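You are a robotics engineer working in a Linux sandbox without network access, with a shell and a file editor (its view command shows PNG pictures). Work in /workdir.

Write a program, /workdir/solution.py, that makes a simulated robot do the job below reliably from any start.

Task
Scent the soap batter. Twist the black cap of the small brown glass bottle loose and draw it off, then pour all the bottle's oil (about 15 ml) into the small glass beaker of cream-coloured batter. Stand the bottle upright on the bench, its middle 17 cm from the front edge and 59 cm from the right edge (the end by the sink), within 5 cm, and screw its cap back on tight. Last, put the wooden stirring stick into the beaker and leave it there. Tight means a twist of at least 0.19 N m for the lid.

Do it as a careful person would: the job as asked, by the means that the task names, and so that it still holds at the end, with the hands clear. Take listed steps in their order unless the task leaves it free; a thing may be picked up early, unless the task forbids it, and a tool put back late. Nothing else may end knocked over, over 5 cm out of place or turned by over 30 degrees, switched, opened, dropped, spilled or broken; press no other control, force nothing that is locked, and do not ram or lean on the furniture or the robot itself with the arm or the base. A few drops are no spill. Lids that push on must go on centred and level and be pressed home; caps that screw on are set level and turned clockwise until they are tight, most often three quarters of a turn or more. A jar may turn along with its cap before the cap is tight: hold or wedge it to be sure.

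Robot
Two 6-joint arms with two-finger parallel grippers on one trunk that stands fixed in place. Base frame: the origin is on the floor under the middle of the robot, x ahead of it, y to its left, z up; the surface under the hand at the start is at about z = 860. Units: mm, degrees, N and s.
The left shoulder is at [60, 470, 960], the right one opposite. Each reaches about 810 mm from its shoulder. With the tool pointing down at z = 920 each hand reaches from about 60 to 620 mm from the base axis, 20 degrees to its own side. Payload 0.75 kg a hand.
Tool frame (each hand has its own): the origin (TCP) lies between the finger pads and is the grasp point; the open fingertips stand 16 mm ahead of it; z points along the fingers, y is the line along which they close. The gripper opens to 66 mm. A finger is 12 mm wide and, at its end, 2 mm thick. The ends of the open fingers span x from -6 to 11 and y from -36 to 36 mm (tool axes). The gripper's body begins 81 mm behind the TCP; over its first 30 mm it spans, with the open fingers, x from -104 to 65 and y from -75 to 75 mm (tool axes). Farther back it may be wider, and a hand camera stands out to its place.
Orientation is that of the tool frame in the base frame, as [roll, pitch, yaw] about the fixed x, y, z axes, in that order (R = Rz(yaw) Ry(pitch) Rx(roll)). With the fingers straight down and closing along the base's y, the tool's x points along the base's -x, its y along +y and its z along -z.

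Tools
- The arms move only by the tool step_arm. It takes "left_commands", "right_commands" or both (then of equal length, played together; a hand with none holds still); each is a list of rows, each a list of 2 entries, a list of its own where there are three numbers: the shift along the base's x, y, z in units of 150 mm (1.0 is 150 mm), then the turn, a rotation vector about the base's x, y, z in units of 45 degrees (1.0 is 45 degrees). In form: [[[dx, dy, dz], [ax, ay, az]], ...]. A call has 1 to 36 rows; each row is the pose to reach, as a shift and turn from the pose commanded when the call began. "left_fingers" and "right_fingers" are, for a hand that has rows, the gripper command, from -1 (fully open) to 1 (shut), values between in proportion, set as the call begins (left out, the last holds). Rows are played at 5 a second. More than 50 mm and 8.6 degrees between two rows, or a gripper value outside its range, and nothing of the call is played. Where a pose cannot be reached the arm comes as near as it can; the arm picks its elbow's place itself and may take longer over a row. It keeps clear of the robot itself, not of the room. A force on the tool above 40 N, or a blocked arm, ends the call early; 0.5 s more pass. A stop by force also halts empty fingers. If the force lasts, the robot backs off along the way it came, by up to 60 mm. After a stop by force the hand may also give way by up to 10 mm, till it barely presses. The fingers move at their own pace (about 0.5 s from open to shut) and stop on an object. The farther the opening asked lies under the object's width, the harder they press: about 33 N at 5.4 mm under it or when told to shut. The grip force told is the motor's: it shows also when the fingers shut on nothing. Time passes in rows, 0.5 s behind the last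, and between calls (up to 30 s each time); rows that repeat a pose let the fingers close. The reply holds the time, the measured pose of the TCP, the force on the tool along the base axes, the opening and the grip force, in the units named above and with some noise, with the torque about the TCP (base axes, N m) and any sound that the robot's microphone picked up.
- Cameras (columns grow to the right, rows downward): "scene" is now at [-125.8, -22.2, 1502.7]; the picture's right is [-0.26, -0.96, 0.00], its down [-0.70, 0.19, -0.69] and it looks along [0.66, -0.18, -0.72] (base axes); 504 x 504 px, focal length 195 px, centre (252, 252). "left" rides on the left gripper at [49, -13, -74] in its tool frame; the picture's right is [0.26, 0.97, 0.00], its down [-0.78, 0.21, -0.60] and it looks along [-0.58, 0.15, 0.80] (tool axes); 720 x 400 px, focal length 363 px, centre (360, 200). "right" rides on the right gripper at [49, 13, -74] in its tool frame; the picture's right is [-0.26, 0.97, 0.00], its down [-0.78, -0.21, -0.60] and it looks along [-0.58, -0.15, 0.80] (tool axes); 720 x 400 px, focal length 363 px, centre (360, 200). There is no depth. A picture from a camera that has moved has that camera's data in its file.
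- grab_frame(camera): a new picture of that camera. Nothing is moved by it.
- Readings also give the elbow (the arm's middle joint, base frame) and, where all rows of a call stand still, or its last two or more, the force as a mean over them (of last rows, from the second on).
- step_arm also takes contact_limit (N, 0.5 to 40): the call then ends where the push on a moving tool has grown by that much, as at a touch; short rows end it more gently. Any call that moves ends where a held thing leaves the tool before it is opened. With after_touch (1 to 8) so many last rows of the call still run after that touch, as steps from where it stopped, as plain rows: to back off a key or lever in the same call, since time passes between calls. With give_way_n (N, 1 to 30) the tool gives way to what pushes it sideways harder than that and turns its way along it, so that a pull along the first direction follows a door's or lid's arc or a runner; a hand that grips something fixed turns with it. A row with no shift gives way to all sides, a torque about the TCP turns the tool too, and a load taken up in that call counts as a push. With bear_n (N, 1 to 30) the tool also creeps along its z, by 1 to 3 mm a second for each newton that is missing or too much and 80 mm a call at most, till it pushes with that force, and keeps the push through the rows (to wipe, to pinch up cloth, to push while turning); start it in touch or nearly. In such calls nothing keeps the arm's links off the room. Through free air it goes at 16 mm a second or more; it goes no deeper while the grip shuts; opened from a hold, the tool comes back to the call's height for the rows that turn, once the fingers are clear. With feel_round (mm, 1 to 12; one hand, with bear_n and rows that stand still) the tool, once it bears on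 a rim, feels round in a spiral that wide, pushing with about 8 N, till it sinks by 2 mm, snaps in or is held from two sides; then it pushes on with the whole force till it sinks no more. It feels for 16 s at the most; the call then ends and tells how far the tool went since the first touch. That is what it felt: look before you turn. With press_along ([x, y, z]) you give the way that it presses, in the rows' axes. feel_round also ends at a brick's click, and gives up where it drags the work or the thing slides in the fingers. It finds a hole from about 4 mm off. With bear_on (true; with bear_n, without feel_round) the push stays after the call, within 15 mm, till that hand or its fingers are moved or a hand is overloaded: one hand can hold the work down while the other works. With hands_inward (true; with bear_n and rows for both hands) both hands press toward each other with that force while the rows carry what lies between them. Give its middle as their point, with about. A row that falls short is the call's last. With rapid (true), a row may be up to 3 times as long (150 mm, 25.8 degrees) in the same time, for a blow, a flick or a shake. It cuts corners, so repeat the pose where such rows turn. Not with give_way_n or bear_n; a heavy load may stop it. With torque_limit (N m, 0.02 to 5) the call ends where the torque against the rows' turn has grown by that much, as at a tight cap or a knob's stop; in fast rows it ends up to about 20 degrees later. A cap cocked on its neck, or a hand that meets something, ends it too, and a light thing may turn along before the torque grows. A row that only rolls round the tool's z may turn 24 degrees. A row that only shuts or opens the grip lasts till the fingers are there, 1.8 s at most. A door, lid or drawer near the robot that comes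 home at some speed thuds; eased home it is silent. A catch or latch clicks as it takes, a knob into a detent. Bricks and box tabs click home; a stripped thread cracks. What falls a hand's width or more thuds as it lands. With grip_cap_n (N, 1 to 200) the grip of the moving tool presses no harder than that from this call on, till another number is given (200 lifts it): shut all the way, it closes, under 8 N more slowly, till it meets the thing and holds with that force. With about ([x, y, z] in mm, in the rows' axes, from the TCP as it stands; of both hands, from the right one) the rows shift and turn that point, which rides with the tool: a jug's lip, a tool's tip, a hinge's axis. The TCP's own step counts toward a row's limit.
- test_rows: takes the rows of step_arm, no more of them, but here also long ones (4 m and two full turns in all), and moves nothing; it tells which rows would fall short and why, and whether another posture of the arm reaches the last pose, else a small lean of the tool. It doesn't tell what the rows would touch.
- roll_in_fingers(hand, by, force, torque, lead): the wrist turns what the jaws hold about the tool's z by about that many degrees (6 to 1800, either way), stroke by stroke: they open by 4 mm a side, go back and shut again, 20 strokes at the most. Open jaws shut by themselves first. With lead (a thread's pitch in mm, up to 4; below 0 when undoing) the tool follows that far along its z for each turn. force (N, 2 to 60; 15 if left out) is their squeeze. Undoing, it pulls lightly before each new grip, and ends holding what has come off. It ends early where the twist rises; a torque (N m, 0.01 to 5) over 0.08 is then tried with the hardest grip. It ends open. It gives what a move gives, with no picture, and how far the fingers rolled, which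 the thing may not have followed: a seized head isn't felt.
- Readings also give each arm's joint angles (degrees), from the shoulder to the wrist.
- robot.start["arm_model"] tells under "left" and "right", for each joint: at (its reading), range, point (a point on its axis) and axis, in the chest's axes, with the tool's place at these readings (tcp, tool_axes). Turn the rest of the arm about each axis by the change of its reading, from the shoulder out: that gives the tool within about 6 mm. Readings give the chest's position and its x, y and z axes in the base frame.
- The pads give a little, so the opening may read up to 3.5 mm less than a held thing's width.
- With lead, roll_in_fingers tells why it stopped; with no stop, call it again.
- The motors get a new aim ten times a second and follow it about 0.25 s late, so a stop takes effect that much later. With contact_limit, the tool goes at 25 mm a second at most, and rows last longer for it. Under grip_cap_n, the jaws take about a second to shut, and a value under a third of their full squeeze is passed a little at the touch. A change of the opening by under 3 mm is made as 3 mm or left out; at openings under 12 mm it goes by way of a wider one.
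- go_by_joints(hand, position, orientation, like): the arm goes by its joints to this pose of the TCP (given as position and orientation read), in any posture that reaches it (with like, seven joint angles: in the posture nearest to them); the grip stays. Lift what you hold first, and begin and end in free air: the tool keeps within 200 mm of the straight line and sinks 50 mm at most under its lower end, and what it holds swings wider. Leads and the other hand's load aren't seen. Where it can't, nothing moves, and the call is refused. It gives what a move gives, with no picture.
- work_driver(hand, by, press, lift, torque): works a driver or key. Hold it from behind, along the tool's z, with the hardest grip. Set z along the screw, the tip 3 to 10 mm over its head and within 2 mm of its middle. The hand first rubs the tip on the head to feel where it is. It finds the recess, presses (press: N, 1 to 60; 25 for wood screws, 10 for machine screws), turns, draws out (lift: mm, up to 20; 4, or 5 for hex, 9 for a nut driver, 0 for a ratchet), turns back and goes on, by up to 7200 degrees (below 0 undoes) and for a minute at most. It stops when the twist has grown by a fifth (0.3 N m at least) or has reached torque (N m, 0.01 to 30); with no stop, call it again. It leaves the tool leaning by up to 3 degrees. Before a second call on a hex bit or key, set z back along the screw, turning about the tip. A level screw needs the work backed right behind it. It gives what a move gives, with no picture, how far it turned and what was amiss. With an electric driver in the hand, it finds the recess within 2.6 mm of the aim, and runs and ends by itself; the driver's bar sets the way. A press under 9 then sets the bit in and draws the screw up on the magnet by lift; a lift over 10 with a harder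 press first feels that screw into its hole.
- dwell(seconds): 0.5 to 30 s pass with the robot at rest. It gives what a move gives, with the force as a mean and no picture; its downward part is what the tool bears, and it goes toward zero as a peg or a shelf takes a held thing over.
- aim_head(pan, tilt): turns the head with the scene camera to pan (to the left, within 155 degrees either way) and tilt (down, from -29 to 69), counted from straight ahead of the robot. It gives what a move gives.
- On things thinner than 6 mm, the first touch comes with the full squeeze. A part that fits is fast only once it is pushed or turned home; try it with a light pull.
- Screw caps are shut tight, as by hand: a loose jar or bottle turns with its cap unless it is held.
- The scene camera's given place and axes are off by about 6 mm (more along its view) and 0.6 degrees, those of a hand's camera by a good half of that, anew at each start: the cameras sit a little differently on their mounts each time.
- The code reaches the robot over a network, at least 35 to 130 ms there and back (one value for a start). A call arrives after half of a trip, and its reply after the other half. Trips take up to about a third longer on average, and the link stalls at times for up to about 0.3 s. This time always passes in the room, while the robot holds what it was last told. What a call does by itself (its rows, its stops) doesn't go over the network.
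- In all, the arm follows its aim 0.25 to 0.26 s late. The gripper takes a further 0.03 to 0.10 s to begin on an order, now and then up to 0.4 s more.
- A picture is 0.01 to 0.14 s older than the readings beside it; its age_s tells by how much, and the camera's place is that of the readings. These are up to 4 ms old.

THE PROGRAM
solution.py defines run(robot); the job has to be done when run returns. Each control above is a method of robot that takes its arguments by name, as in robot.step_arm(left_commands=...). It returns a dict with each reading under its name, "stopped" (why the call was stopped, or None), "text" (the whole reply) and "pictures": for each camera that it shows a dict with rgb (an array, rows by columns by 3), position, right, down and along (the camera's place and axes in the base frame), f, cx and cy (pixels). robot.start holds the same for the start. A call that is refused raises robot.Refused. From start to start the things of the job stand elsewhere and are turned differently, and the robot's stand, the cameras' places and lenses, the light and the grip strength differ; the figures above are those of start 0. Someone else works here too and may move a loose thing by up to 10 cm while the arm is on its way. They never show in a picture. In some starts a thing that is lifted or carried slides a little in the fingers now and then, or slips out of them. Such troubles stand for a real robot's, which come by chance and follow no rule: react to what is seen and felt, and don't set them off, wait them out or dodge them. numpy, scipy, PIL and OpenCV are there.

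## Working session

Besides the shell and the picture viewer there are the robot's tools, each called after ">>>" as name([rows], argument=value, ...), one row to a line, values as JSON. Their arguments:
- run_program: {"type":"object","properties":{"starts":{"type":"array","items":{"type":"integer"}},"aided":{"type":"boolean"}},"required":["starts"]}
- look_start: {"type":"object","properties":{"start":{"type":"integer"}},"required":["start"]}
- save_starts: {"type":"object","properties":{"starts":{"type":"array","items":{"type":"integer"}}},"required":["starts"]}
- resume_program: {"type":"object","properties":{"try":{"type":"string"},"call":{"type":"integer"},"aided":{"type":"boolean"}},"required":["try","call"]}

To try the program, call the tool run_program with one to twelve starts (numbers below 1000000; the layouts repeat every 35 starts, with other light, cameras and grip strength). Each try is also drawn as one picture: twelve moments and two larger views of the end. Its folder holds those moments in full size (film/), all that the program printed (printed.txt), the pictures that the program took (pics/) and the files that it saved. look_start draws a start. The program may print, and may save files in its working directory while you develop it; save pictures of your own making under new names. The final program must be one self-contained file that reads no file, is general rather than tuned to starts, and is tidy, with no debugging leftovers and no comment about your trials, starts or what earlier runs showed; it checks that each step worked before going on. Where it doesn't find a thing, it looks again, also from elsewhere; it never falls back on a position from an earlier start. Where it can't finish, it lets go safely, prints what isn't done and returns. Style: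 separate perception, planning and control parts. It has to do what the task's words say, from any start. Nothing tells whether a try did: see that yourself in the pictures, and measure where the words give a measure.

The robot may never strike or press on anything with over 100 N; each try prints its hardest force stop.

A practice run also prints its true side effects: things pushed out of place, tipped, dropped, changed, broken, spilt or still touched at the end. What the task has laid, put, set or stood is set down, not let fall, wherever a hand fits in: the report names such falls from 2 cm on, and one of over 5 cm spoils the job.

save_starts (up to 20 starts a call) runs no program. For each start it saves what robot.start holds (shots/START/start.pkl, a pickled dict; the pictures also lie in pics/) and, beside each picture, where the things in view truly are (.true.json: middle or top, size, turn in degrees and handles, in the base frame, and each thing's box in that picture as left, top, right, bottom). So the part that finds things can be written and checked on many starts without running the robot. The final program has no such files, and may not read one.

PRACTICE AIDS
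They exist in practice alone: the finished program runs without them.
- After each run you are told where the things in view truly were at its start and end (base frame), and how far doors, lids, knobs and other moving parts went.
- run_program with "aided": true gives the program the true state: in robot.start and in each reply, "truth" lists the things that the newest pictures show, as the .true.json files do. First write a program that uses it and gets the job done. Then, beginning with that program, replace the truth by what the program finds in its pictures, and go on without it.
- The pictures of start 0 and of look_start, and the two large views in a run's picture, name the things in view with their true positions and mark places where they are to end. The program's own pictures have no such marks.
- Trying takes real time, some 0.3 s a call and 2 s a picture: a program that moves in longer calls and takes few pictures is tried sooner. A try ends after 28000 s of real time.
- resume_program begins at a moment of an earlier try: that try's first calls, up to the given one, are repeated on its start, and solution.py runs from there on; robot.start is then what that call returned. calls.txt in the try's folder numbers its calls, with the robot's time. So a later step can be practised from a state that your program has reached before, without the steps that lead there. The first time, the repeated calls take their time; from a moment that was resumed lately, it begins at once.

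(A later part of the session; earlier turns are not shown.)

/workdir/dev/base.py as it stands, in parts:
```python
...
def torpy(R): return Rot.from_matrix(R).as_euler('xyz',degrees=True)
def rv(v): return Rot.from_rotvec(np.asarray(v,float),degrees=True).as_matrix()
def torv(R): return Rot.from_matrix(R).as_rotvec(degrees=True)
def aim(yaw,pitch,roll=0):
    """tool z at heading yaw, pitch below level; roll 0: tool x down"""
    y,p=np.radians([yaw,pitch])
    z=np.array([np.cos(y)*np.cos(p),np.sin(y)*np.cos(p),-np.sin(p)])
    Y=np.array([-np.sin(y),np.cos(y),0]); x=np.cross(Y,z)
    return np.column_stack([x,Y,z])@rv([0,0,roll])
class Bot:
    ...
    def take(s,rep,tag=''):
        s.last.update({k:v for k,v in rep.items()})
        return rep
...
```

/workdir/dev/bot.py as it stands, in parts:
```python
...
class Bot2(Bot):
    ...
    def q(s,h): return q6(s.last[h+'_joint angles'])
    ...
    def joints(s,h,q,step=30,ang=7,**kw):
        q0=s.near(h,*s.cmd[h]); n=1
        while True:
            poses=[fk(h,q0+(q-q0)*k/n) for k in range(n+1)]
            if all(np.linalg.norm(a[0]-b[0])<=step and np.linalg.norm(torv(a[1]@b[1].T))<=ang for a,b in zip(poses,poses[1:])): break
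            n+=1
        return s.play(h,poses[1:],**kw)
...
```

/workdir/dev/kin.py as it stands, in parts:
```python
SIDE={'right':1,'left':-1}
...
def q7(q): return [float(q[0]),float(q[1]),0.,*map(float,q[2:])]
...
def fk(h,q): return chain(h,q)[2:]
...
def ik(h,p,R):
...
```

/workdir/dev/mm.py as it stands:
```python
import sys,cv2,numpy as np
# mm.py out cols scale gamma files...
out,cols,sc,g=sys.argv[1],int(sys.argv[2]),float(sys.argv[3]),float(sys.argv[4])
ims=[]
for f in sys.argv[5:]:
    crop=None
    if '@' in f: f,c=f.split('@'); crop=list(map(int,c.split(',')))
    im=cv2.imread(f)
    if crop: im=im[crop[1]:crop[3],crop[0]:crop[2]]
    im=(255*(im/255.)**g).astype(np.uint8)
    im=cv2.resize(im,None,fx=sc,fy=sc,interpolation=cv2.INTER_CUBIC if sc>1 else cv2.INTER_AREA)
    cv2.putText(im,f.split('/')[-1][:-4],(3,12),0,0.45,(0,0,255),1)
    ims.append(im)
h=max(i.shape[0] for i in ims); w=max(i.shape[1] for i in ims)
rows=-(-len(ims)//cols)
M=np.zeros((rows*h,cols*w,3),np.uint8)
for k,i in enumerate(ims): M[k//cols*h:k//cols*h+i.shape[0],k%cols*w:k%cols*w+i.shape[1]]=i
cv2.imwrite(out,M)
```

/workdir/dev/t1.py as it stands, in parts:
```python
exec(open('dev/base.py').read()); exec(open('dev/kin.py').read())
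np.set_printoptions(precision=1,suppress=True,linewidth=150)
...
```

```bash
cd /workdir; head -42 runs/005_start0/printed.txt | cut -c1-150; R=runs/005_start0/pics; ls $R/*.png | xargs -n1 basename | tr '\n' ' '; F=$(ls $R/*_left.png | sed -n '2,7p'); python3 dev/mm.py v/a.png 2 1 0.8 $F;  F=$(ls $R/*_right.png | sed -n '2,9p'); python3 dev/mm.py v/b.png 2 1 0.8 $F $(ls $R/*_left.png | tail -1)
```

```text
up       t=1.4 l p=[ 327.1  141.8 1127.3] e=[-2.9  1.8  7.3] r=[-0.7 -0.6  0.3] q=[ 50.9  14.9  57.2   0.  107.   51.1] F=[1.6, -3.6, 8.4] T=[0.29, 0.
z1050    t=2.6 l p=[ 330.1  139.3 1040.4] e=[ 0.1 -0.7 -9.6] r=[1.1 0.8 0.2] q=[50.8 14.3 74.9  0.  92.2 50.9] F=[13.8, -18.5, 6.3] T=[0.26, 0.12, 0.0
z990     t=3.9 l p=[328.6 141.8 986.5] e=[-1.4  1.8 -3.5] r=[0.5 0.4 0.2] q=[50.7 14.1 85.5  0.  81.1 50.9] F=[10.7, -12.3, 3.6] T=[0.3, 0.1, -0.02] w
yaw35    t=5.7 l p=[329.5 142.2 984.6] e=[-0.5  2.2 -5.4] r=[ 0.7 -0.1 -0.2] q=[50.8 14.1 85.9 -0.5 80.5 85.6] F=[5.6, -6.7, 1.2] T=[-0.15, -0.01, -0.
yaw-55   t=8.8 l p=[326.5 143.3 984.5] e=[-3.5  3.3 -5.5] r=[0.3 1.5 0.1] q=[50.3 14.  86.1  1.  81.2 -4.8] F=[-4.7, 4.8, -5.0] T=[-0.03, -0.14, -0.01
yaw-145  t=11.8 l p=[327.  145.5 991.5] e=[-3.   5.5  1.5] r=[1.4 1.7 0.3] q=[ 50.4  14.1  84.6   0.4  83.4 -94.5] F=[-12.4, 16.4, -5.9] T=[-0.23, -0.
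yaw-55   t=14.9 l p=[328.2 142.  988.7] e=[-1.8  2.  -1.3] r=[-0.   1.6 -0.5] q=[50.2 14.2 85.1  1.2 81.8 -5.5] F=[5.3, -5.9, 2.6] T=[-0.03, 0.13, 0.0
[2, 0, 0] t=15.7 l p=[328.4 142.2 988.7] e=[-3.6  2.2 -1.3] r=[-0.   1.6 -0.4] q=[50.1 14.2 85.1  1.2 81.8 -5.4] F=[-1.3, 0.4, -1.2] T=[-0.13, 0.04, 0
[2, 0, 0] t=16.5 l p=[329.6 143.1 988.6] e=[-4.4  3.1 -1.4] r=[-0.   1.6 -0.3] q=[49.9 14.2 85.1  1.2 81.8 -5.6] F=[-8.7, 8.8, -6.2] T=[-0.3, -0.14, 0
[2, 0, 0] t=17.5 l p=[331.8 143.6 990.2] e=[-4.2  3.6  0.2] r=[-0.1  1.4 -0.2] q=[49.7 14.2 84.7  1.2 81.9 -5.8] F=[-10.9, 12.2, -5.7] T=[-0.22, -0.05
[2, 0, 0] t=18.2 l p=[333.3 144.  991.2] e=[-4.7  4.   1.2] r=[-0.3  1.3  0.1] q=[49.5 14.2 84.5  1.1 81.9 -5.7] F=[-12.7, 14.6, -7.4] T=[-0.26, -0.09
[-2, 0, 0] t=19.0 l p=[333.6 144.  991.4] e=[-2.4  4.   1.4] r=[-0.2  1.2  0.1] q=[49.5 14.2 84.5  1.1 81.9 -5.7] F=[0.3, 0.7, 2.3] T=[0.13, 0.24, 0.0
[-2, 0, 0] t=19.8 l p=[333.  143.5 991.3] e=[-1.   3.5  1.3] r=[-0.2  1.2  0. ] q=[49.6 14.2 84.5  1.1 81.9 -5.6] F=[1.8, -1.2, 2.4] T=[0.15, 0.3, -0.
[-2, 0, 0] t=20.6 l p=[331.3 142.5 990.2] e=[-0.7  2.5  0.2] r=[-0.2  1.2  0. ] q=[49.8 14.2 84.7  1.1 81.8 -5.3] F=[7.3, -7.6, 5.6] T=[0.21, 0.31, -0
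[-2, 0, 0] t=21.3 l p=[329.9 142.2 989.1] e=[-0.1  2.2 -0.9] r=[-0.1  1.3  0.1] q=[50.  14.2 84.9  1.1 81.7 -5.2] F=[8.2, -8.8, 6.1] T=[0.22, 0.28, -0
[0, 2, 0] t=22.1 l p=[329.2 143.4 986.7] e=[-0.8  1.4 -3.3] r=[0.1 1.6 0. ] q=[50.  14.2 85.4  1.1 81.6 -5.2] F=[9.4, -11.9, 5.1] T=[0.23, 0.28, 0.02]
[0, 2, 0] t=22.9 l p=[328.  144.8 984.7] e=[-2.   0.8 -5.3] r=[0.5 1.8 0.1] q=[50.  14.2 85.8  1.1 81.5 -5.2] F=[10.6, -14.0, 4.4] T=[0.22, 0.28, -0.0
[0, 2, 0] t=23.7 l p=[328.  146.4 982.7] e=[-2.   0.4 -7.3] r=[0.7 2.  0. ] q=[49.9 14.2 86.2  1.1 81.5 -5.3] F=[12.1, -15.5, 3.5] T=[0.22, 0.33, 0.02
[0, -2, 0] t=24.4 l p=[328.1 146.4 982.7] e=[-1.9  2.4 -7.3] r=[0.6 1.9 0. ] q=[49.9 14.1 86.2  1.1 81.4 -5.3] F=[8.8, -10.7, 2.0] T=[0.21, 0.3, 0.0] 
[0, -2, 0] t=25.2 l p=[328.  146.3 982.7] e=[-2.   4.3 -7.3] r=[0.6 1.9 0. ] q=[49.9 14.1 86.2  1.1 81.4 -5.3] F=[3.3, -2.2, -1.8] T=[0.11, 0.18, 0.0]
[0, -2, 0] t=26.0 l p=[327.  145.6 983.3] e=[-3.   5.6 -6.7] r=[0.5 1.8 0.1] q=[50.  14.1 86.2  1.1 81.4 -5.1] F=[-5.9, 8.0, -7.0] T=[-0.14, -0.03, -0
[0, 0, 2] t=26.8 l p=[327.2 144.4 985.3] e=[-2.8  4.4 -6.7] r=[0.4 1.7 0.1] q=[50.1 14.1 85.8  1.1 81.6 -5. ] F=[-4.9, 8.4, -7.4] T=[-0.32, -0.17, -0.
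[0, 0, 2] t=27.5 l p=[327.5 144.3 986.8] e=[-2.5  4.3 -7.2] r=[0.5 1.8 0. ] q=[50.1 14.1 85.5  1.1 82.  -5. ] F=[-6.1, 7.5, -7.1] T=[-0.33, -0.2, 0.02
[0, 0, 2] t=28.3 l p=[327.3 144.2 989. ] e=[-2.7  4.2 -7. ] r=[0.5 1.8 0. ] q=[50.1 14.1 85.1  1.1 82.4 -5. ] F=[-4.5, 7.1, -7.4] T=[-0.31, -0.15, 0.0
[0, 0, -2] t=29.1 l p=[327.4 144.1 989.3] e=[-2.6  4.1 -4.7] r=[0.5 1.8 0. ] q=[50.1 14.1 85.1  1.1 82.4 -5. ] F=[-0.9, 2.0, -3.0] T=[0.18, 0.23, -0.0
[0, 0, -2] t=29.9 l p=[328.3 143.1 989.3] e=[-1.7  3.1 -2.7] r=[0.3 1.5 0. ] q=[50.1 14.1 85.1  1.1 82.1 -5. ] F=[1.7, -2.4, 0.0] T=[0.22, 0.29, -0.01
[0, 0, -2] t=30.6 l p=[328.8 142.2 989.3] e=[-1.2  2.2 -0.7] r=[-0.1  1.3  0. ] q=[50.1 14.1 85.1  1.1 81.7 -5. ] F=[6.2, -6.8, 5.0] T=[0.23, 0.28, -0
dwell    t=34.2 l p=[328.5 142.4 988.8] e=[-1.5  2.4 -1.2] r=[0.  1.4 0. ] q=[50.1 14.1 85.2  1.  81.7 -5. ] F=[4.4, -4.2, 3.1] T=[0.18, 0.23, -0.01] 
away     t=36.8 l p=[ 331.1  258.3 1121.5] e=[ 1.1 -1.7 -8.5] r=[ 0.6  1.4 -0.5] q=[ 37.7  -0.8  79.1   0.4 103.2  37.2] F=[-1.0, -1.0, -9.5] T=[-0.29
pre      t=44.7 r p=[ 253.1   86.7 1055.6] e=[  0.6   0.9 -18.3] r=[-3.5  1.1 -1.4] q=[  82.3   25.4   68.4  -43.4   58.6 -118.2] F=[3.5, 25.0, 4.0] T
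b120     t=46.1 r p=[252.4  81.2 999.5] e=[-0.1 -4.6  5.6] r=[-1.3  0.4 -1.1] q=[  82.4   25.2   80.5  -51.5   48.8 -105.4] F=[1.1, 2.6, 4.8] T=[-0.25
b70      t=47.5 r p=[280.6 101.7 962.2] e=[-4.2 -6.7 -0.9] r=[-2.   0.4 -0.8] q=[  79.4   32.4   75.6  -51.7   45.4 -106.5] F=[-4.9, -19.2, -0.9] T=[-
b40      t=48.5 r p=[299.6 115.3 944.3] e=[-4.6 -6.6 -0.3] r=[-2.3  0.6 -1.1] q=[  77.6   37.1   70.6  -50.9   44.4 -108.3] F=[-5.1, -19.2, 0.3] T=[-0
[2, 0, 0] t=49.5 r p=[301.4 115.4 944.4] e=[-4.8 -6.5 -0.2] r=[-2.2  0.6 -1. ] q=[  77.4   37.2   70.5  -50.7   44.3 -108.5] F=[-5.8, -19.2, 0.5] T=[-
[2, 0, 0] t=50.3 r p=[303.7 115.8 944.2] e=[-4.5 -6.1 -0.4] r=[-2.2  0.6 -1. ] q=[  77.2   37.4   70.1  -50.5   44.3 -108.9] F=[-5.6, -19.6, 0.7] T=[-
[2, 0, 0] t=51.1 r p=[305.6 115.5 944.2] e=[-4.6 -6.4 -0.4] r=[-2.2  0.6 -1. ] q=[  77.    37.4   70.1  -50.5   44.1 -109.1] F=[-6.1, -19.7, 0.2] T=[-
[-2, 0, 0] t=51.9 r p=[305.9 115.7 944.2] e=[-2.3 -6.2 -0.4] r=[-2.2  0.6 -1.1] q=[  76.9   37.4   70.   -50.5   44.1 -109.1] F=[-5.0, -20.8, 0.6] T=[
[-2, 0, 0] t=52.6 r p=[305.8 115.8 944.3] e=[-0.4 -6.1 -0.3] r=[-2.1  0.6 -1.1] q=[  77.    37.5   70.   -50.5   44.1 -109.1] F=[-2.4, -10.4, 1.5] T=[
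[-2, 0, 0] t=53.4 r p=[303.6 116.8 944.5] e=[-0.6 -5.1 -0.1] r=[-2.   0.7 -1. ] q=[  77.2   37.5   70.   -50.6   44.1 -108.7] F=[0.8, -1.3, 2.4] T=[0.
[0, 0, 2] t=54.2 r p=[303.1 117.  944.3] e=[-1.1 -4.9 -2.3] r=[-2.   0.7 -1.1] q=[  77.2   37.5   70.   -50.6   44.1 -108.7] F=[-0.9, -9.0, 0.5] T=[0.
[0, 0, 2] t=55.0 r p=[302.9 116.6 944. ] e=[-1.3 -5.3 -4.6] r=[-2.2  0.7 -0.9] q=[  77.3   37.5   70.   -50.4   44.3 -109. ] F=[-2.2, -12.1, -0.9] T=[
[0, 0, 2] t=55.7 r p=[302.8 116.2 943.7] e=[-1.4 -5.7 -6.9] r=[-2.4  0.7 -1. ] q=[  77.3   37.5   69.9  -50.2   44.4 -109.2] F=[-1.8, -10.1, -2.1] T=[
000_left.png 000_right.png 000_scene.png 002_left.png 004_left.png 006_left.png 009_left.png 011_left.png 014_left.png 016_left.png 043_left.png 046_right.png 048_right.png 050_right.png 052_right.png 053_left.png 054_scene.png 072_right.png 075_right.png 077_right.png 
```

View /workdir/v/a.png

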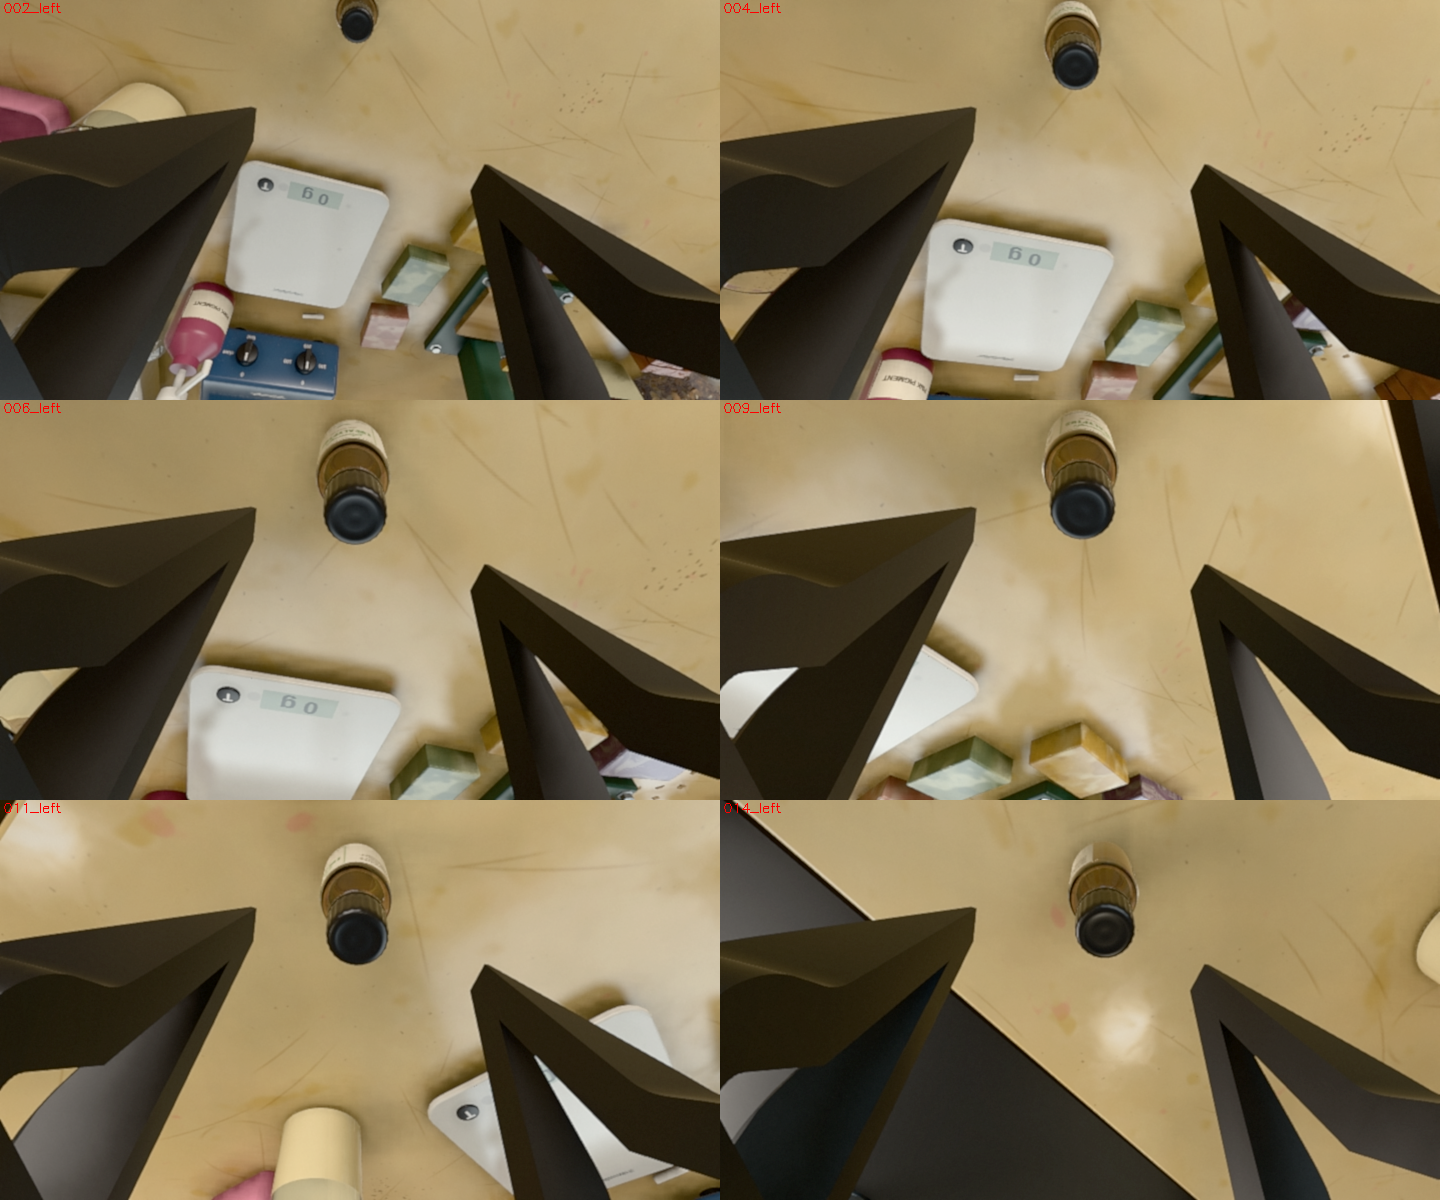

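View /workdir/v/b.png

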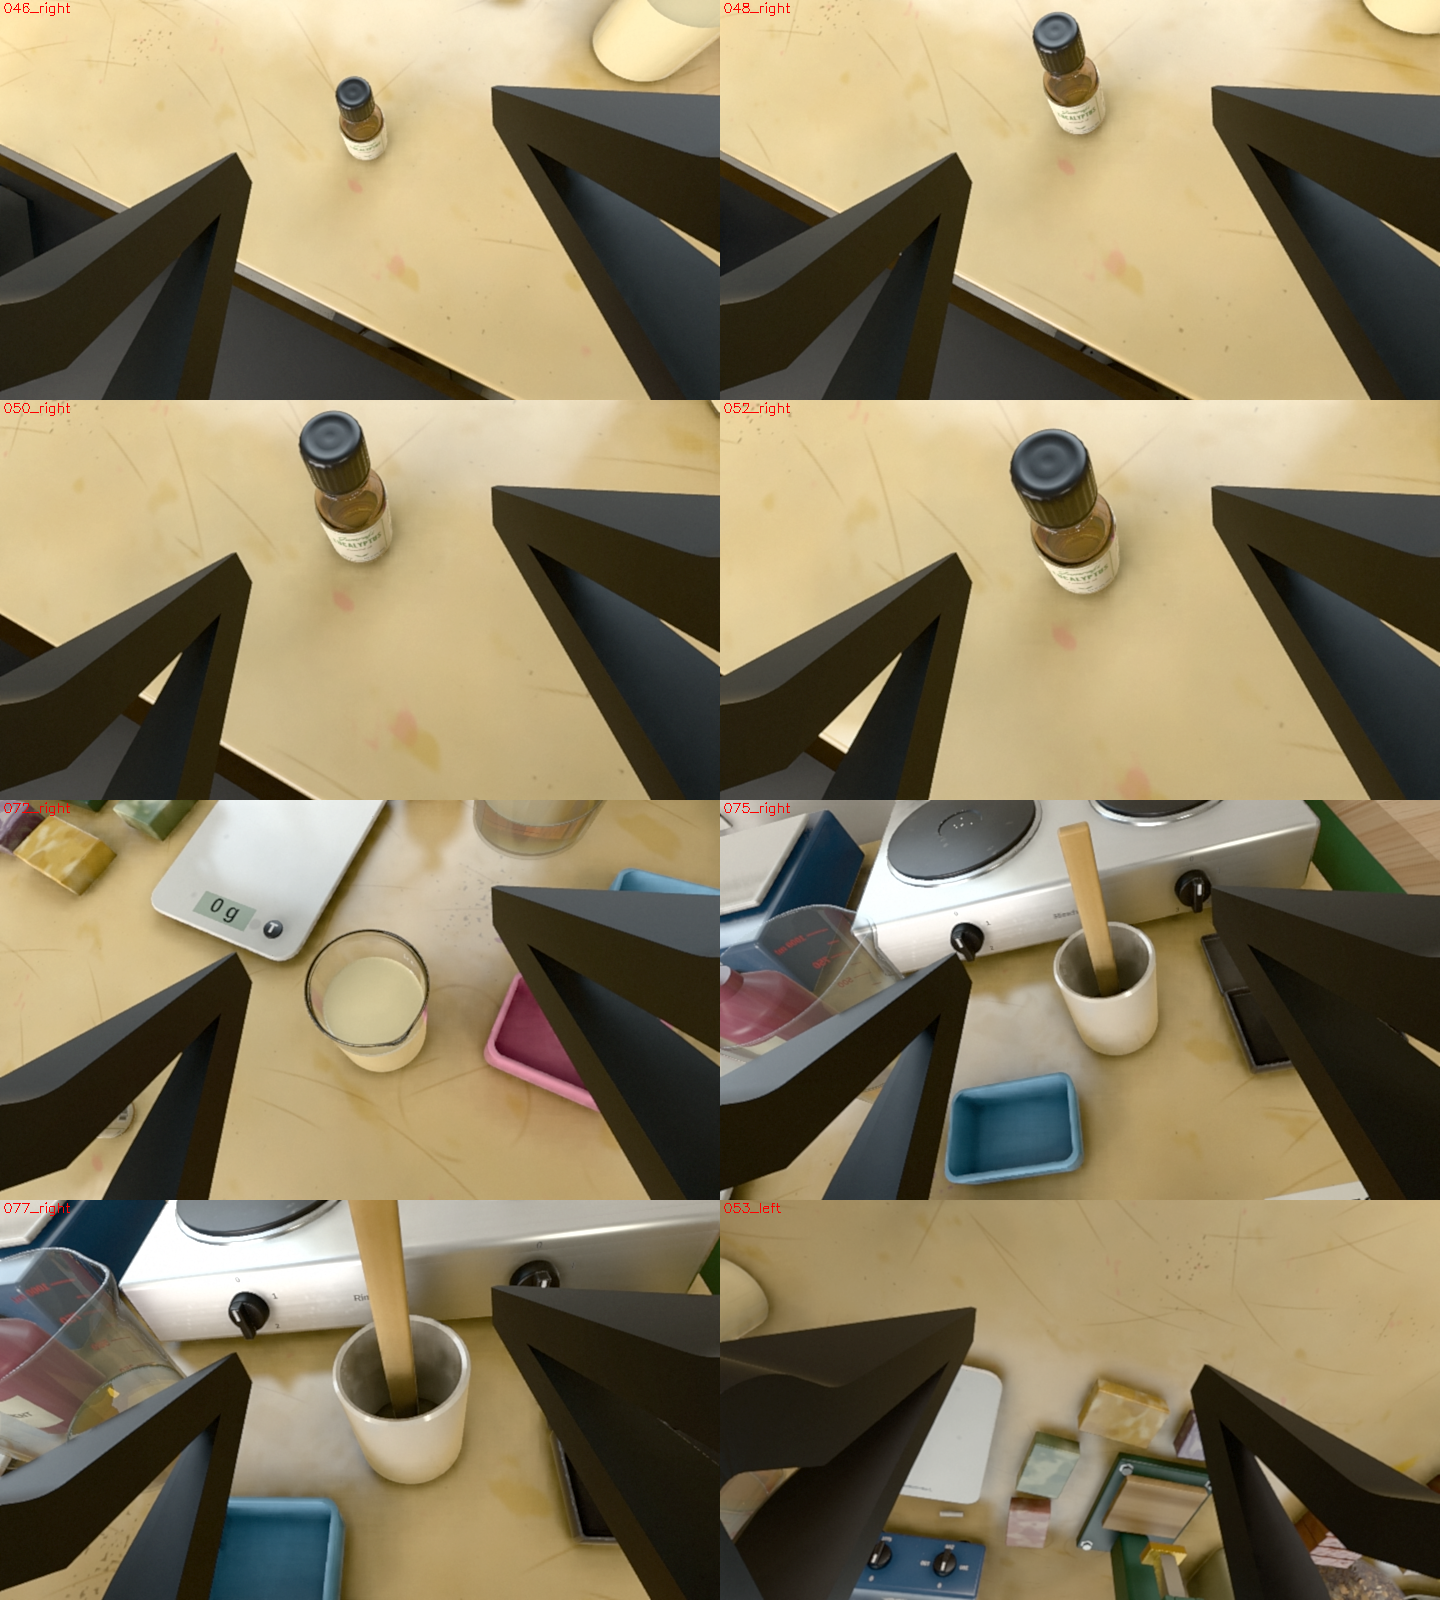

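```bash
cd /workdir; cat > dev/t2.py <<'E'
exec(open('dev/base.py').read()); exec(open('dev/kin.py').read())
import re,sys
import matplotlib; matplotlib.use('Agg')
import matplotlib.pyplot as plt
np.set_printoptions(precision=2,suppress=True,linewidth=150)
def jac(h,q):
    p,R=fk(h,q); J=np.zeros((6,6))
    for i in range(6):
        d=np.zeros(6); d[i]=1e-3; p2,R2=fk(h,q+d)
        J[:3,i]=(p2-p)/1000/np.radians(1e-3); J[3:,i]=torv(R2@R.T)/1e-3
    return J
fig,ax=plt.subplots(2,6,figsize=(18,7))
for s in (0,1,2):
  D={'l':[],'r':[]}
  for l in open(f'runs/005_start{s}/printed.txt'):
    m=re.search(r't=\S+ (\w) p=\[(.*?)\] e=\[(.*?)\] r=\[(.*?)\] q=\[(.*?)\] F=\[(.*?)\] T=\[(.*?)\]',l)
    if not m: continue
    h={'l':'left','r':'right'}[m[1]]; p,e,r,q,F,T=[np.array(m[i].replace(',',' ').split(),float) for i in range(2,8)]
    pm,Rm=fk(h,q); qc=min(ik(h,pm-e,rv(r).T@Rm),key=lambda x:abs(x-q).sum())
    tau=jac(h,q).T@np.r_[F,T]; D[m[1]].append(np.r_[q-qc,tau])
    if s==0: print(l[:8],m[1],q-qc,tau)
  for i,k in enumerate('lr'):
    A=np.array(D[k])
    for j in range(6): ax[i,j].plot(A[:,j],A[:,6+j],'.')
plt.tight_layout(); plt.savefig('v/a.png',dpi=80)
E
python3 dev/t2.py | awk 'NR<8 || (NR>28 && NR<35) || NR>45'
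```

```text
Traceback (most recent call last):
  File "/workdir/dev/t2.py", line 3, in <module>
    import matplotlib; matplotlib.use('Agg')
    ^^^^^^^^^^^^^^^^^
ModuleNotFoundError: No module named 'matplotlib'
```

View /workdir/v/a.png

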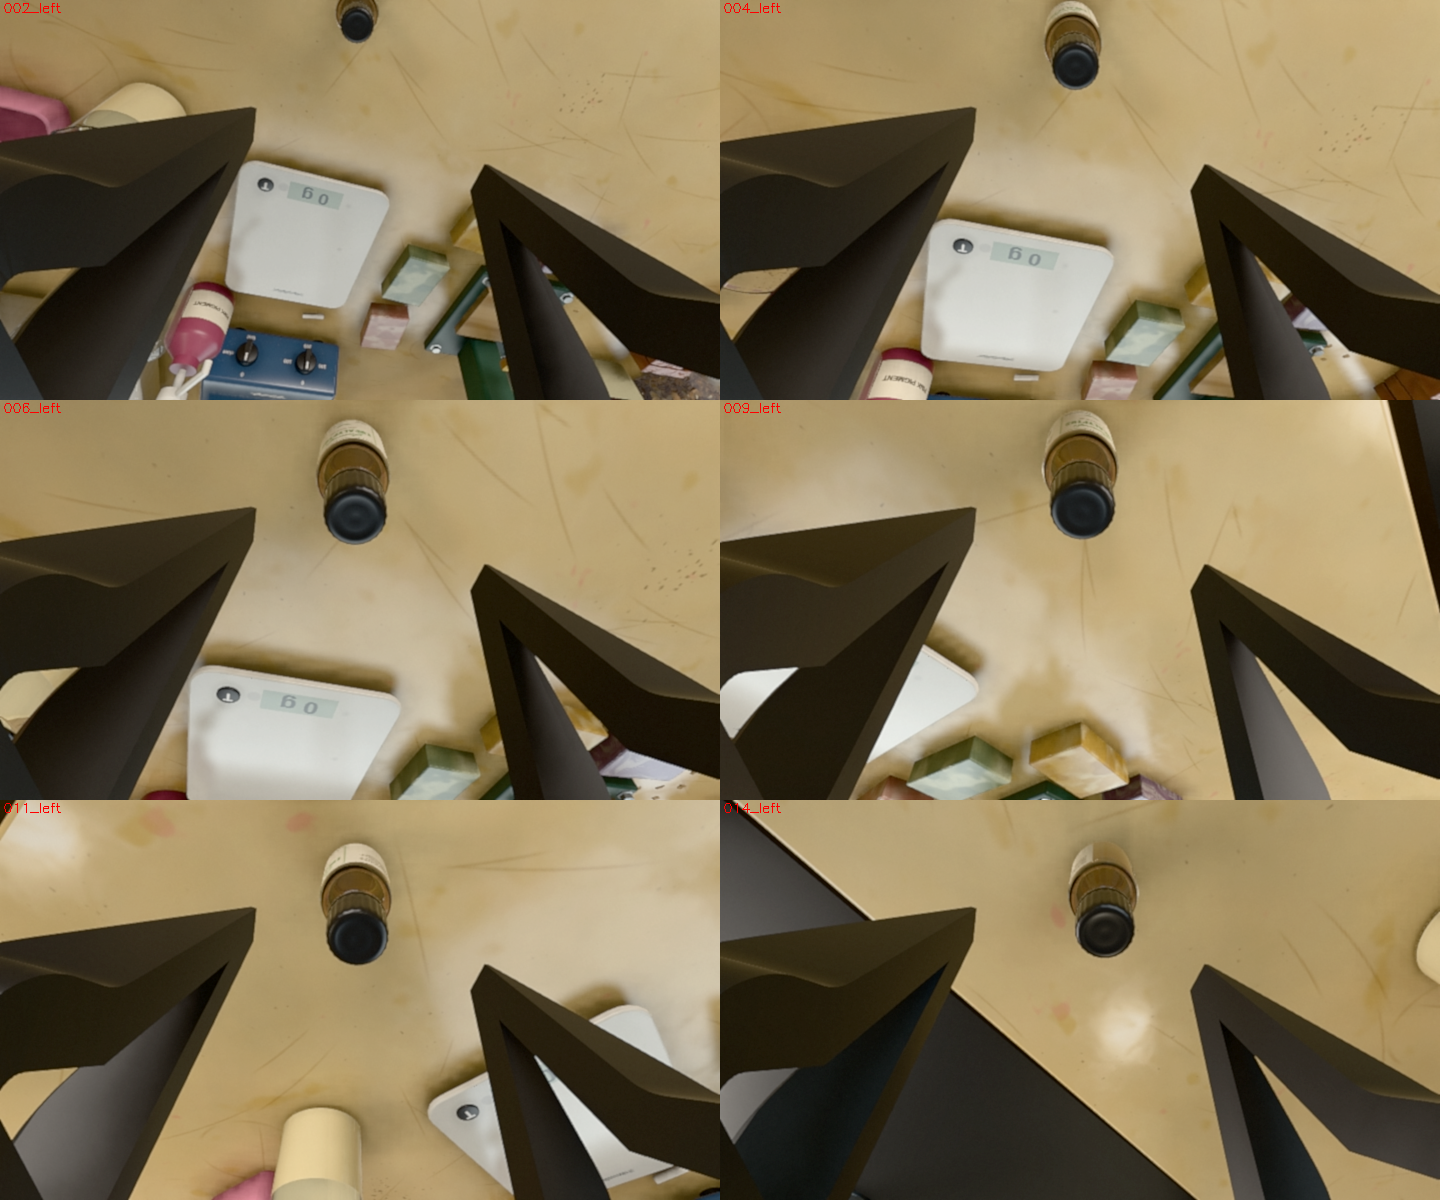

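```bash
cd /workdir; sed -i '/matplotlib/d; /^fig,ax/d; /^plt\./d' dev/t2.py; sed -i 's/    for j in range(6): ax.*/    print(s,k,[ "%.2f %+.2f sd%.2f"%(*np.polyfit(A[:,j],A[:,6+j],1),np.std(A[:,6+j]-np.polyval(np.polyfit(A[:,j],A[:,6+j],1),A[:,j]))) for j in range(6)])/' dev/t2.py; python3 dev/t2.py | awk 'NR<20 || (NR>28 && NR<36) || NR>45'
```

```text
up       l [ 0.16 -1.04  0.08 -0.03  0.04  0.45] [ 0.38 -2.61 -2.52  0.11 -0.47  0.06]
z1050    l [ 0.08  1.07  0.32 -0.07 -0.03  0.28] [ 0.42 -0.57 -6.1   0.13 -4.3   0.01]
z990     l [-0.    0.1   0.53 -0.01  0.01  0.2 ] [-0.19 -0.8  -4.83 -0.21 -2.95 -0.02]
yaw35    l [ 0.11  0.11  0.89 -0.53 -0.52 -0.  ] [ 0.   -0.42 -2.68  0.06 -1.87 -0.03]
yaw-55   l [-0.37  0.06  1.    0.97  0.13 -0.43] [ 0.27  1.83  3.03 -0.    1.2  -0.01]
yaw-145  l [-0.36  0.23 -0.59  0.43  2.52 -0.12] [-0.34  1.52  6.42 -0.22  3.74 -0.01]
yaw-55   l [-0.56  0.21 -0.04  1.24  0.86 -1.25] [-0.16 -0.82 -2.67  0.08 -1.51 -0.  ]
[2, 0, 0 l [-0.39 -0.04  0.32  1.24  0.75 -0.98] [0.31 0.4  0.56 0.26 0.15 0.01]
[2, 0, 0 l [-0.39 -0.26  0.67  1.23  0.63 -0.87] [0.41 1.97 4.56 0.26 2.12 0.05]
[2, 0, 0 l [-0.41 -0.5   0.7   1.14  0.64 -0.78] [0.22 1.74 5.5  0.16 3.05 0.02]
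[2, 0, 0 l [-0.42 -0.8   0.94  1.2   0.48 -0.49] [0.13 2.3  6.67 0.1  3.6  0.01]
[-2, 0,  l [-0.59 -0.51  0.48  1.05  0.66 -0.64] [-0.3  -0.74 -0.34 -0.03  0.33  0.01]
[-2, 0,  l [-0.69 -0.26  0.14  1.05  0.75 -0.84] [-0.23 -0.65 -0.91  0.02 -0.1  -0.03]
[-2, 0,  l [-0.63 -0.05  0.04  1.06  0.63 -0.79] [-0.31 -1.71 -3.88 -0.01 -1.73 -0.01]
[-2, 0,  l [-0.68  0.2  -0.1   1.07  0.66 -0.74] [-0.26 -1.9  -4.41 -0.03 -2.04 -0.04]
[0, 2, 0 l [-0.58  0.54 -0.12  1.17  0.69 -0.77] [ 0.11 -1.41 -4.92  0.19 -2.65  0.03]
[0, 2, 0 l [-0.36  0.84 -0.16  1.07  0.86 -0.43] [ 0.31 -1.09 -5.35  0.27 -3.13 -0.01]
[0, 2, 0 l [-0.34  1.16 -0.22  1.09  0.89 -0.52] [ 0.21 -0.66 -5.62  0.28 -3.52  0.02]
[0, -2,  l [-0.52  0.78  0.32  1.08  0.59 -0.69] [ 0.01 -0.17 -3.74  0.14 -2.4   0.  ]
away     l [-0.11  1.02  0.47  0.38 -0.02 -0.52] [ 0.5   2.93  2.45  0.39 -0.33 -0.03]
pre      r [ 0.08  2.75 -2.33  1.49  3.3  -1.43] [ 2.6   0.35 -5.11 -0.54 -4.29  0.09]
b120     r [ 0.12 -0.37 -1.09  1.98  2.58 -2.1 ] [-0.44 -2.39 -2.18 -0.6  -0.16  0.07]
b70      r [ 0.5  -0.47  0.2   1.53  2.38 -1.54] [-1.71  0.73  4.91  0.88  3.46  0.  ]
b40      r [ 0.56 -0.35 -0.29  2.11  3.08 -2.08] [-1.96  0.4   4.5   0.65  3.55 -0.03]
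[2, 0, 0 r [ 0.56 -0.42 -0.15  2.01  2.9  -1.96] [-1.57  0.27  4.43  0.69  3.47 -0.01]
[2, 0, 0 r [ 0.53 -0.31 -0.3   2.03  2.92 -2.01] [-1.83  0.13  4.4   0.6   3.56 -0.02]
dwell    r [ 0.23  0.05 -0.78  2.16  2.77 -2.23] [ 0.32 -1.93 -1.25 -0.25  0.04  0.02]
far      r [ 0.53  1.84 -1.38  1.48  3.31 -1.57] [ 1.45  1.7  -3.38 -0.13 -2.06  0.05]
far      r [ 0.42 -0.46 -1.13  4.91  1.48 -4.75] [ 0.22 -2.62 -2.62 -0.42 -0.45  0.07]
far      r [  0.41  -0.86   0.08  14.43   1.31 -14.43] [ 0.09 -2.94  0.94  0.1   0.64  0.02]
0 l ['0.72 +0.28 sd0.24', '0.12 +0.32 sd1.60', '4.82 -2.16 sd3.29', '0.02 +0.02 sd0.16', '1.07 -0.89 sd2.03', '0.01 +0.00 sd0.02']
0 r ['-1.62 -0.27 sd1.20', '0.71 -0.55 sd1.21', '4.74 +4.40 sd1.58', '-0.02 +0.21 sd0.45', '-0.21 +1.75 sd2.07', '-0.00 +0.01 sd0.05']
1 l ['0.58 +0.05 sd0.31', '0.18 +0.26 sd1.56', '4.98 -3.77 sd2.84', '-0.02 -0.03 sd0.20', '-0.51 -0.24 sd1.84', '0.06 +0.01 sd0.03']
1 r ['1.10 -1.09 sd1.24', '0.58 -0.54 sd1.29', '3.89 +3.49 sd1.42', '-0.01 +0.23 sd0.42', '-1.16 +4.19 sd1.85', '-0.01 -0.01 sd0.04']
2 l ['0.63 +0.25 sd0.25', '-0.66 +0.74 sd1.51', '4.32 -2.79 sd3.03', '-0.08 +0.04 sd0.19', '0.48 -0.79 sd1.86', '0.05 +0.03 sd0.03']
2 r ['0.89 -1.10 sd1.07', '0.90 -0.68 sd1.35', '3.78 +3.42 sd1.98', '-0.02 +0.20 sd0.48', '-0.55 +2.55 sd1.82', '-0.00 +0.00 sd0.06']
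```

```bash
cd /workdir; cat > dev/e3.py <<'E'
def run(robot):
    b=Bot2(robot); out=open('log.txt','w')
    Q={'left':ik('left',[330,200,1000],aim(35,90))[0],'right':ik('right',[300,40,960],aim(35,38,180))[0]}
    for h in SIDE:
        if h=='right': b.joints(h,ik('right',[300,-40,1060],aim(35,38,180))[0])
        p,R=fk(h,Q[h])
        rep=b.take(robot.go_by_joints(hand=h,position=list(p),orientation=list(torpy(R)),like=q7(Q[h]))); b.cmd[h]=(p,R)
    for h in ('left',): 
        pass
    def both(d,hold=0):
        a={}
        for h in SIDE:
            p,R=fk(h,Q[h]+d); p0,R_0=b.cmd[h]
            a[h+'_commands']=[[list((p-p0)/150),list(torv(R@R_0.T)/45)]]*(1+hold); b.cmd[h]=(p,R)
        rep=b.take(robot.step_arm(**a))
        print(f'{d[1]:5.1f}',*[f"| {b.q(h)-Q[h]-d} {np.array(b.last[h+'_contact_force'])}" for h in ('left','right')],rep['stopped'] or '',file=out)
    both(np.zeros(6))
    for x in [0.5,1,1.5,2,2.5,3,3,2.5,2,1.5,1,0.5,0,-0.5,-1,-1.5,-2,-2.5,-3,-3,-2,-1,0,1,1,1]:
        both(x*np.array([-0.5,1,-1,1,1,1]))
    for x in range(3): both(np.array([-0.5,1,-1,1,1,1]),hold=20)
    out.close()
E
cat dev/base.py dev/kin.py dev/bot.py dev/e3.py > solution.py
```

```text
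(no output)
```

>>> run_program(starts=[0])

```text
start 0: the program ran to its end; ended at 46 s after 33 calls; force stops 0; side effects: none; picture: runs/006_start0/film.png
truly, at the start (base frame, mm): oil dropper bottle middle [330.0, 140.0, 900.0], turned -60.0 degrees; batter beaker middle [485.0, -28.0, 907.0], turned 55.0 degrees; soap bench top [675.0, 550.0, 860.0], turned -90.0 degrees; stirring stick middle [720.0, -280.0, 959.0], turned -90.0 degrees; lid middle [330.0, 140.0, 934.0], turned -60.0 degrees; soap mould middle [525.0, -150.0, 878.0], turned -90.0 degrees; kitchen scale tare button middle [524.0, 95.0, 879.0], slid to -0.0 (shut 0.0, open 2.0); rubber stamp middle [520.0, -280.0, 899.0], turned -90.0 degrees
truly, at the end (base frame, mm): oil dropper bottle middle [330.0, 140.0, 900.0], turned -60.0 degrees; batter beaker middle [485.0, -28.0, 907.0], turned 55.0 degrees; stirring stick middle [720.0, -280.0, 959.0], turned -90.0 degrees; lid middle [330.0, 140.0, 934.0], turned -60.0 degrees; kitchen scale tare button middle [524.0, 95.0, 879.0], slid to -0.0 (shut 0.0, open 2.0); fresh calendula soap bar middle [520.0, 375.0, 872.0], turned -96.0 degrees; soap mould middle [525.0, -150.0, 878.0], turned -90.0 degrees; kitchen scale middle [610.0, 150.0, 869.0], turned -90.0 degrees; fresh juniper soap bar middle [625.0, 310.0, 872.0], turned -5.0 degrees; fresh lavender soap bar middle [525.0, 500.0, 872.0], turned -86.0 degrees; rubber stamp middle [520.0, -280.0, 899.0], turned -90.0 degrees; soap mould middle [630.0, -190.0, 878.0], turned -90.0 degrees; press ram middle [660.0, 470.0, 1034.0], slid to -0.0 (shut 0.0, open 38.0); measuring jug middle [720.0, -50.0, 932.0], turned 110.0 degrees; press lever middle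 [648.0, 430.0, 1174.0], turned to -0.0 degrees (shut 0.0, open 90.0); pink pigment pump middle [753.0, 51.0, 1004.0], slid to -0.0 (shut 0.0, open 13.0)
truly, parts that move: kitchen scale tare button slides from 0 (shut) to 2 (open) mm: -0 at the start, -0 to -0 on the way, -0 at the end; press ram slides from 0 (shut) to 38 (open) mm: -0 at the start, -0 to -0 on the way, -0 at the end; press lever turns from 0 (shut) to 90 (open) degrees: -0 at the start, -0 to -0 on the way, -0 at the end; pink pigment pump slides from 0 (shut) to 13 (open) mm: -0 at the start, -0 to -0 on the way, -0 at the end
```

```bash
cd /workdir; cat $(ls -d runs/*_start0 | tail -1)/log.txt
```

```text
  0.0 | [ 0.2  2.3 -0.2  0.   0.3  0. ] [ 12.  -13.3   2.7] | [-0.1  0.4  0.6  0.   0.4  0.2] [ -4.3 -15.1   1.9] 
  0.5 | [ 0.1  1.7  0.3 -0.1 -0.3 -0.2] [ 8.7 -9.4  1.5] | [ 0.1  0.3  0.6  0.3 -0.1 -0.5] [ -3.8 -14.8   0. ] 
  1.0 | [ 0.2  1.2  0.8 -0.2 -0.3 -0.2] [-5.9  4.9 -6.3] | [ 0.1  0.2  0.6  0.4 -0.1 -0.7] [ -3.6 -16.   -0.1] 
  1.5 | [ 0.1  0.7  1.  -0.2 -0.3 -0.2] [-9.3  7.2 -6.9] | [ 0.2  0.2  0.6  0.3 -0.2 -0.5] [ -3.9 -16.1   0.3] 
  2.0 | [ 0.1  0.2  0.8  0.  -0.2 -0.3] [-11.8  10.7  -7.9] | [ 0.1  0.3  0.7  0.3 -0.4 -0.6] [ -4.4 -17.   -0.2] 
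  2.5 | [ 0.2  0.2  0.8 -0.1 -0.1 -0.3] [-13.   11.2  -6.8] | [ 0.2  0.2  0.7  0.3 -0.3 -0.5] [ -4.8 -15.1   0.5] 
  3.0 | [ 0.2  0.1  0.9 -0.1 -0.2 -0.3] [-13.2  10.9  -5.4] | [ 0.2  0.3  0.6  0.3 -0.2 -0.4] [ -4.8 -16.2   0.3] 
  3.0 | [ 0.2  0.1  0.8 -0.1 -0.2 -0.3] [-12.5   9.8  -5.6] | [ 0.2  0.3  0.5  0.3 -0.2 -0.4] [ -4.1 -15.4   0.6] 
  2.5 | [-0.   0.6  0.3  0.4  0.3 -0.2] [-5.8  4.3 -1.1] | [-0.   0.8  0.   0.6  0.3  0.1] [-1.5 -4.1  2. ] 
  2.0 | [-0.2  1.1 -0.2  0.2  0.3 -0.1] [ 5.7 -4.1  4.3] | [-0.2  1.3 -0.2  0.1  0.4  0.3] [2.7 9.2 0.9] 
  1.5 | [-0.1  1.6 -0.3  0.   0.3  0.2] [ 7.1 -6.6  2.1] | [-0.1  1.8 -0.1  0.   0.3  0.6] [ 3.6 13.  -0.8] 
  1.0 | [-0.2  2.1 -0.2  0.1  0.3  0.4] [ 11.9 -12.4   4.5] | [-0.2  2.3 -0.3  0.3  0.2 -0.1] [ 3.7 14.8 -1.8] 
  0.5 | [-0.2  2.1 -0.   0.4 -0.  -0.1] [ 14.2 -12.8   3.9] | [-0.2  2.7 -0.1 -0.1 -0.   0.4] [ 4.9 19.3 -3.2] 
  0.0 | [-0.1  2.3 -0.3  0.2  0.3  0.3] [ 14.6 -14.    3.3] | [-0.3  2.7 -0.3  0.3  0.2  0.5] [ 5.1 17.1 -4.2] 
 -0.5 | [-0.1  2.3 -0.2  0.4  0.2  0.2] [ 14.8 -12.7   3.3] | [-0.2  2.7 -0.3  0.4  0.2  0.3] [ 4.8 18.2 -4. ] 
 -1.0 | [-0.1  2.4 -0.3  0.2  0.4  0.3] [ 13.9 -13.8   3.7] | [-0.2  2.7 -0.3  0.2  0.3  0.1] [ 4.5 17.5 -4.4] 
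 -1.5 | [-0.2  2.1 -0.1  0.4 -0.   0. ] [ 14.2 -13.3   3.8] | [-0.2  2.5 -0.1  0.5  0.3  0.1] [ 5.2 18.3 -4.2] 
 -2.0 | [-0.2  2.3 -0.3  0.2  0.3  0.2] [ 13.7 -12.8   3.1] | [-0.1  2.7 -0.3  0.2  0.4  0.1] [ 4.1 18.  -4.4] 
 -2.5 | [-0.4  2.2 -0.2  0.4  0.2  0.1] [ 13.2 -12.1   3.1] | [-0.3  2.5 -0.1  0.4  0.2 -0. ] [ 3.4 18.1 -4.3] 
 -3.0 | [-0.1  2.2 -0.3  0.2  0.4  0. ] [ 12.7 -13.1   3.3] | [-0.2  2.5 -0.2  0.5  0.3 -0. ] [ 3.5 18.3 -4. ] 
 -3.0 | [-0.1  2.2 -0.3  0.2  0.4  0. ] [ 13.  -11.8   3.2] | [-0.2  2.5 -0.1  0.4  0.2 -0. ] [ 4.1 17.5 -3.6] 
 -2.0 | [ 0.1  1.1  0.7  0.  -0.1 -0.3] [-6.6  6.  -7.8] | [ 0.1  1.4  0.8 -0.2 -0.4 -0.2] [-1.5 -6.6 -4.3] 
 -1.0 | [ 0.2  0.4  0.7 -0.1 -0.1 -0.2] [-12.7  10.4  -5.9] | [ 0.1  0.4  0.8  0.1 -0.5 -0.2] [ -3.5 -13.7  -0.7] 
  0.0 | [ 0.   0.1  0.9  0.  -0.3 -0.3] [-12.3  11.2  -6. ] | [ 0.1  0.1  0.8  0.4 -0.3 -0.6] [ -3.1 -16.2  -0.3] 
  1.0 | [ 0.3  0.1  0.9 -0.3 -0.3  0. ] [-11.6  11.   -6.1] | [ 0.2  0.3  0.8 -0.3 -0.  -0. ] [ -3.8 -15.8   0.6] 
  1.0 | [ 0.2  0.1  0.8 -0.3 -0.2  0.1] [-12.4  10.9  -5.8] | [ 0.2  0.3  0.7 -0.3 -0.  -0. ] [ -4.3 -14.9   0. ] 
  1.0 | [ 0.2  0.1  0.8 -0.3 -0.2  0.1] [-10.7   9.6  -4.3] | [ 0.2  0.3  0.7 -0.3 -0.  -0. ] [ -3.7 -14.7   0.6] 
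  1.0 | [ 0.2  0.2  0.6 -0.2 -0.2  0. ] [-6.3  6.8 -1.4] | [ 0.2  0.4  0.5 -0.3  0.1 -0. ] [-2.7 -9.7  0.9] 
  1.0 | [ 0.1  0.3  0.5 -0.2 -0.2  0. ] [-6.   5.  -1.8] | [ 0.1  0.5  0.4 -0.3  0.1  0.1] [-2.4 -7.8  1.9] 
  1.0 | [ 0.1  0.4  0.4 -0.2 -0.2  0. ] [-4.   3.8  0.3] | [ 0.1  0.6  0.3 -0.3  0.2  0.1] [-2.7 -7.2  1.2] 
```

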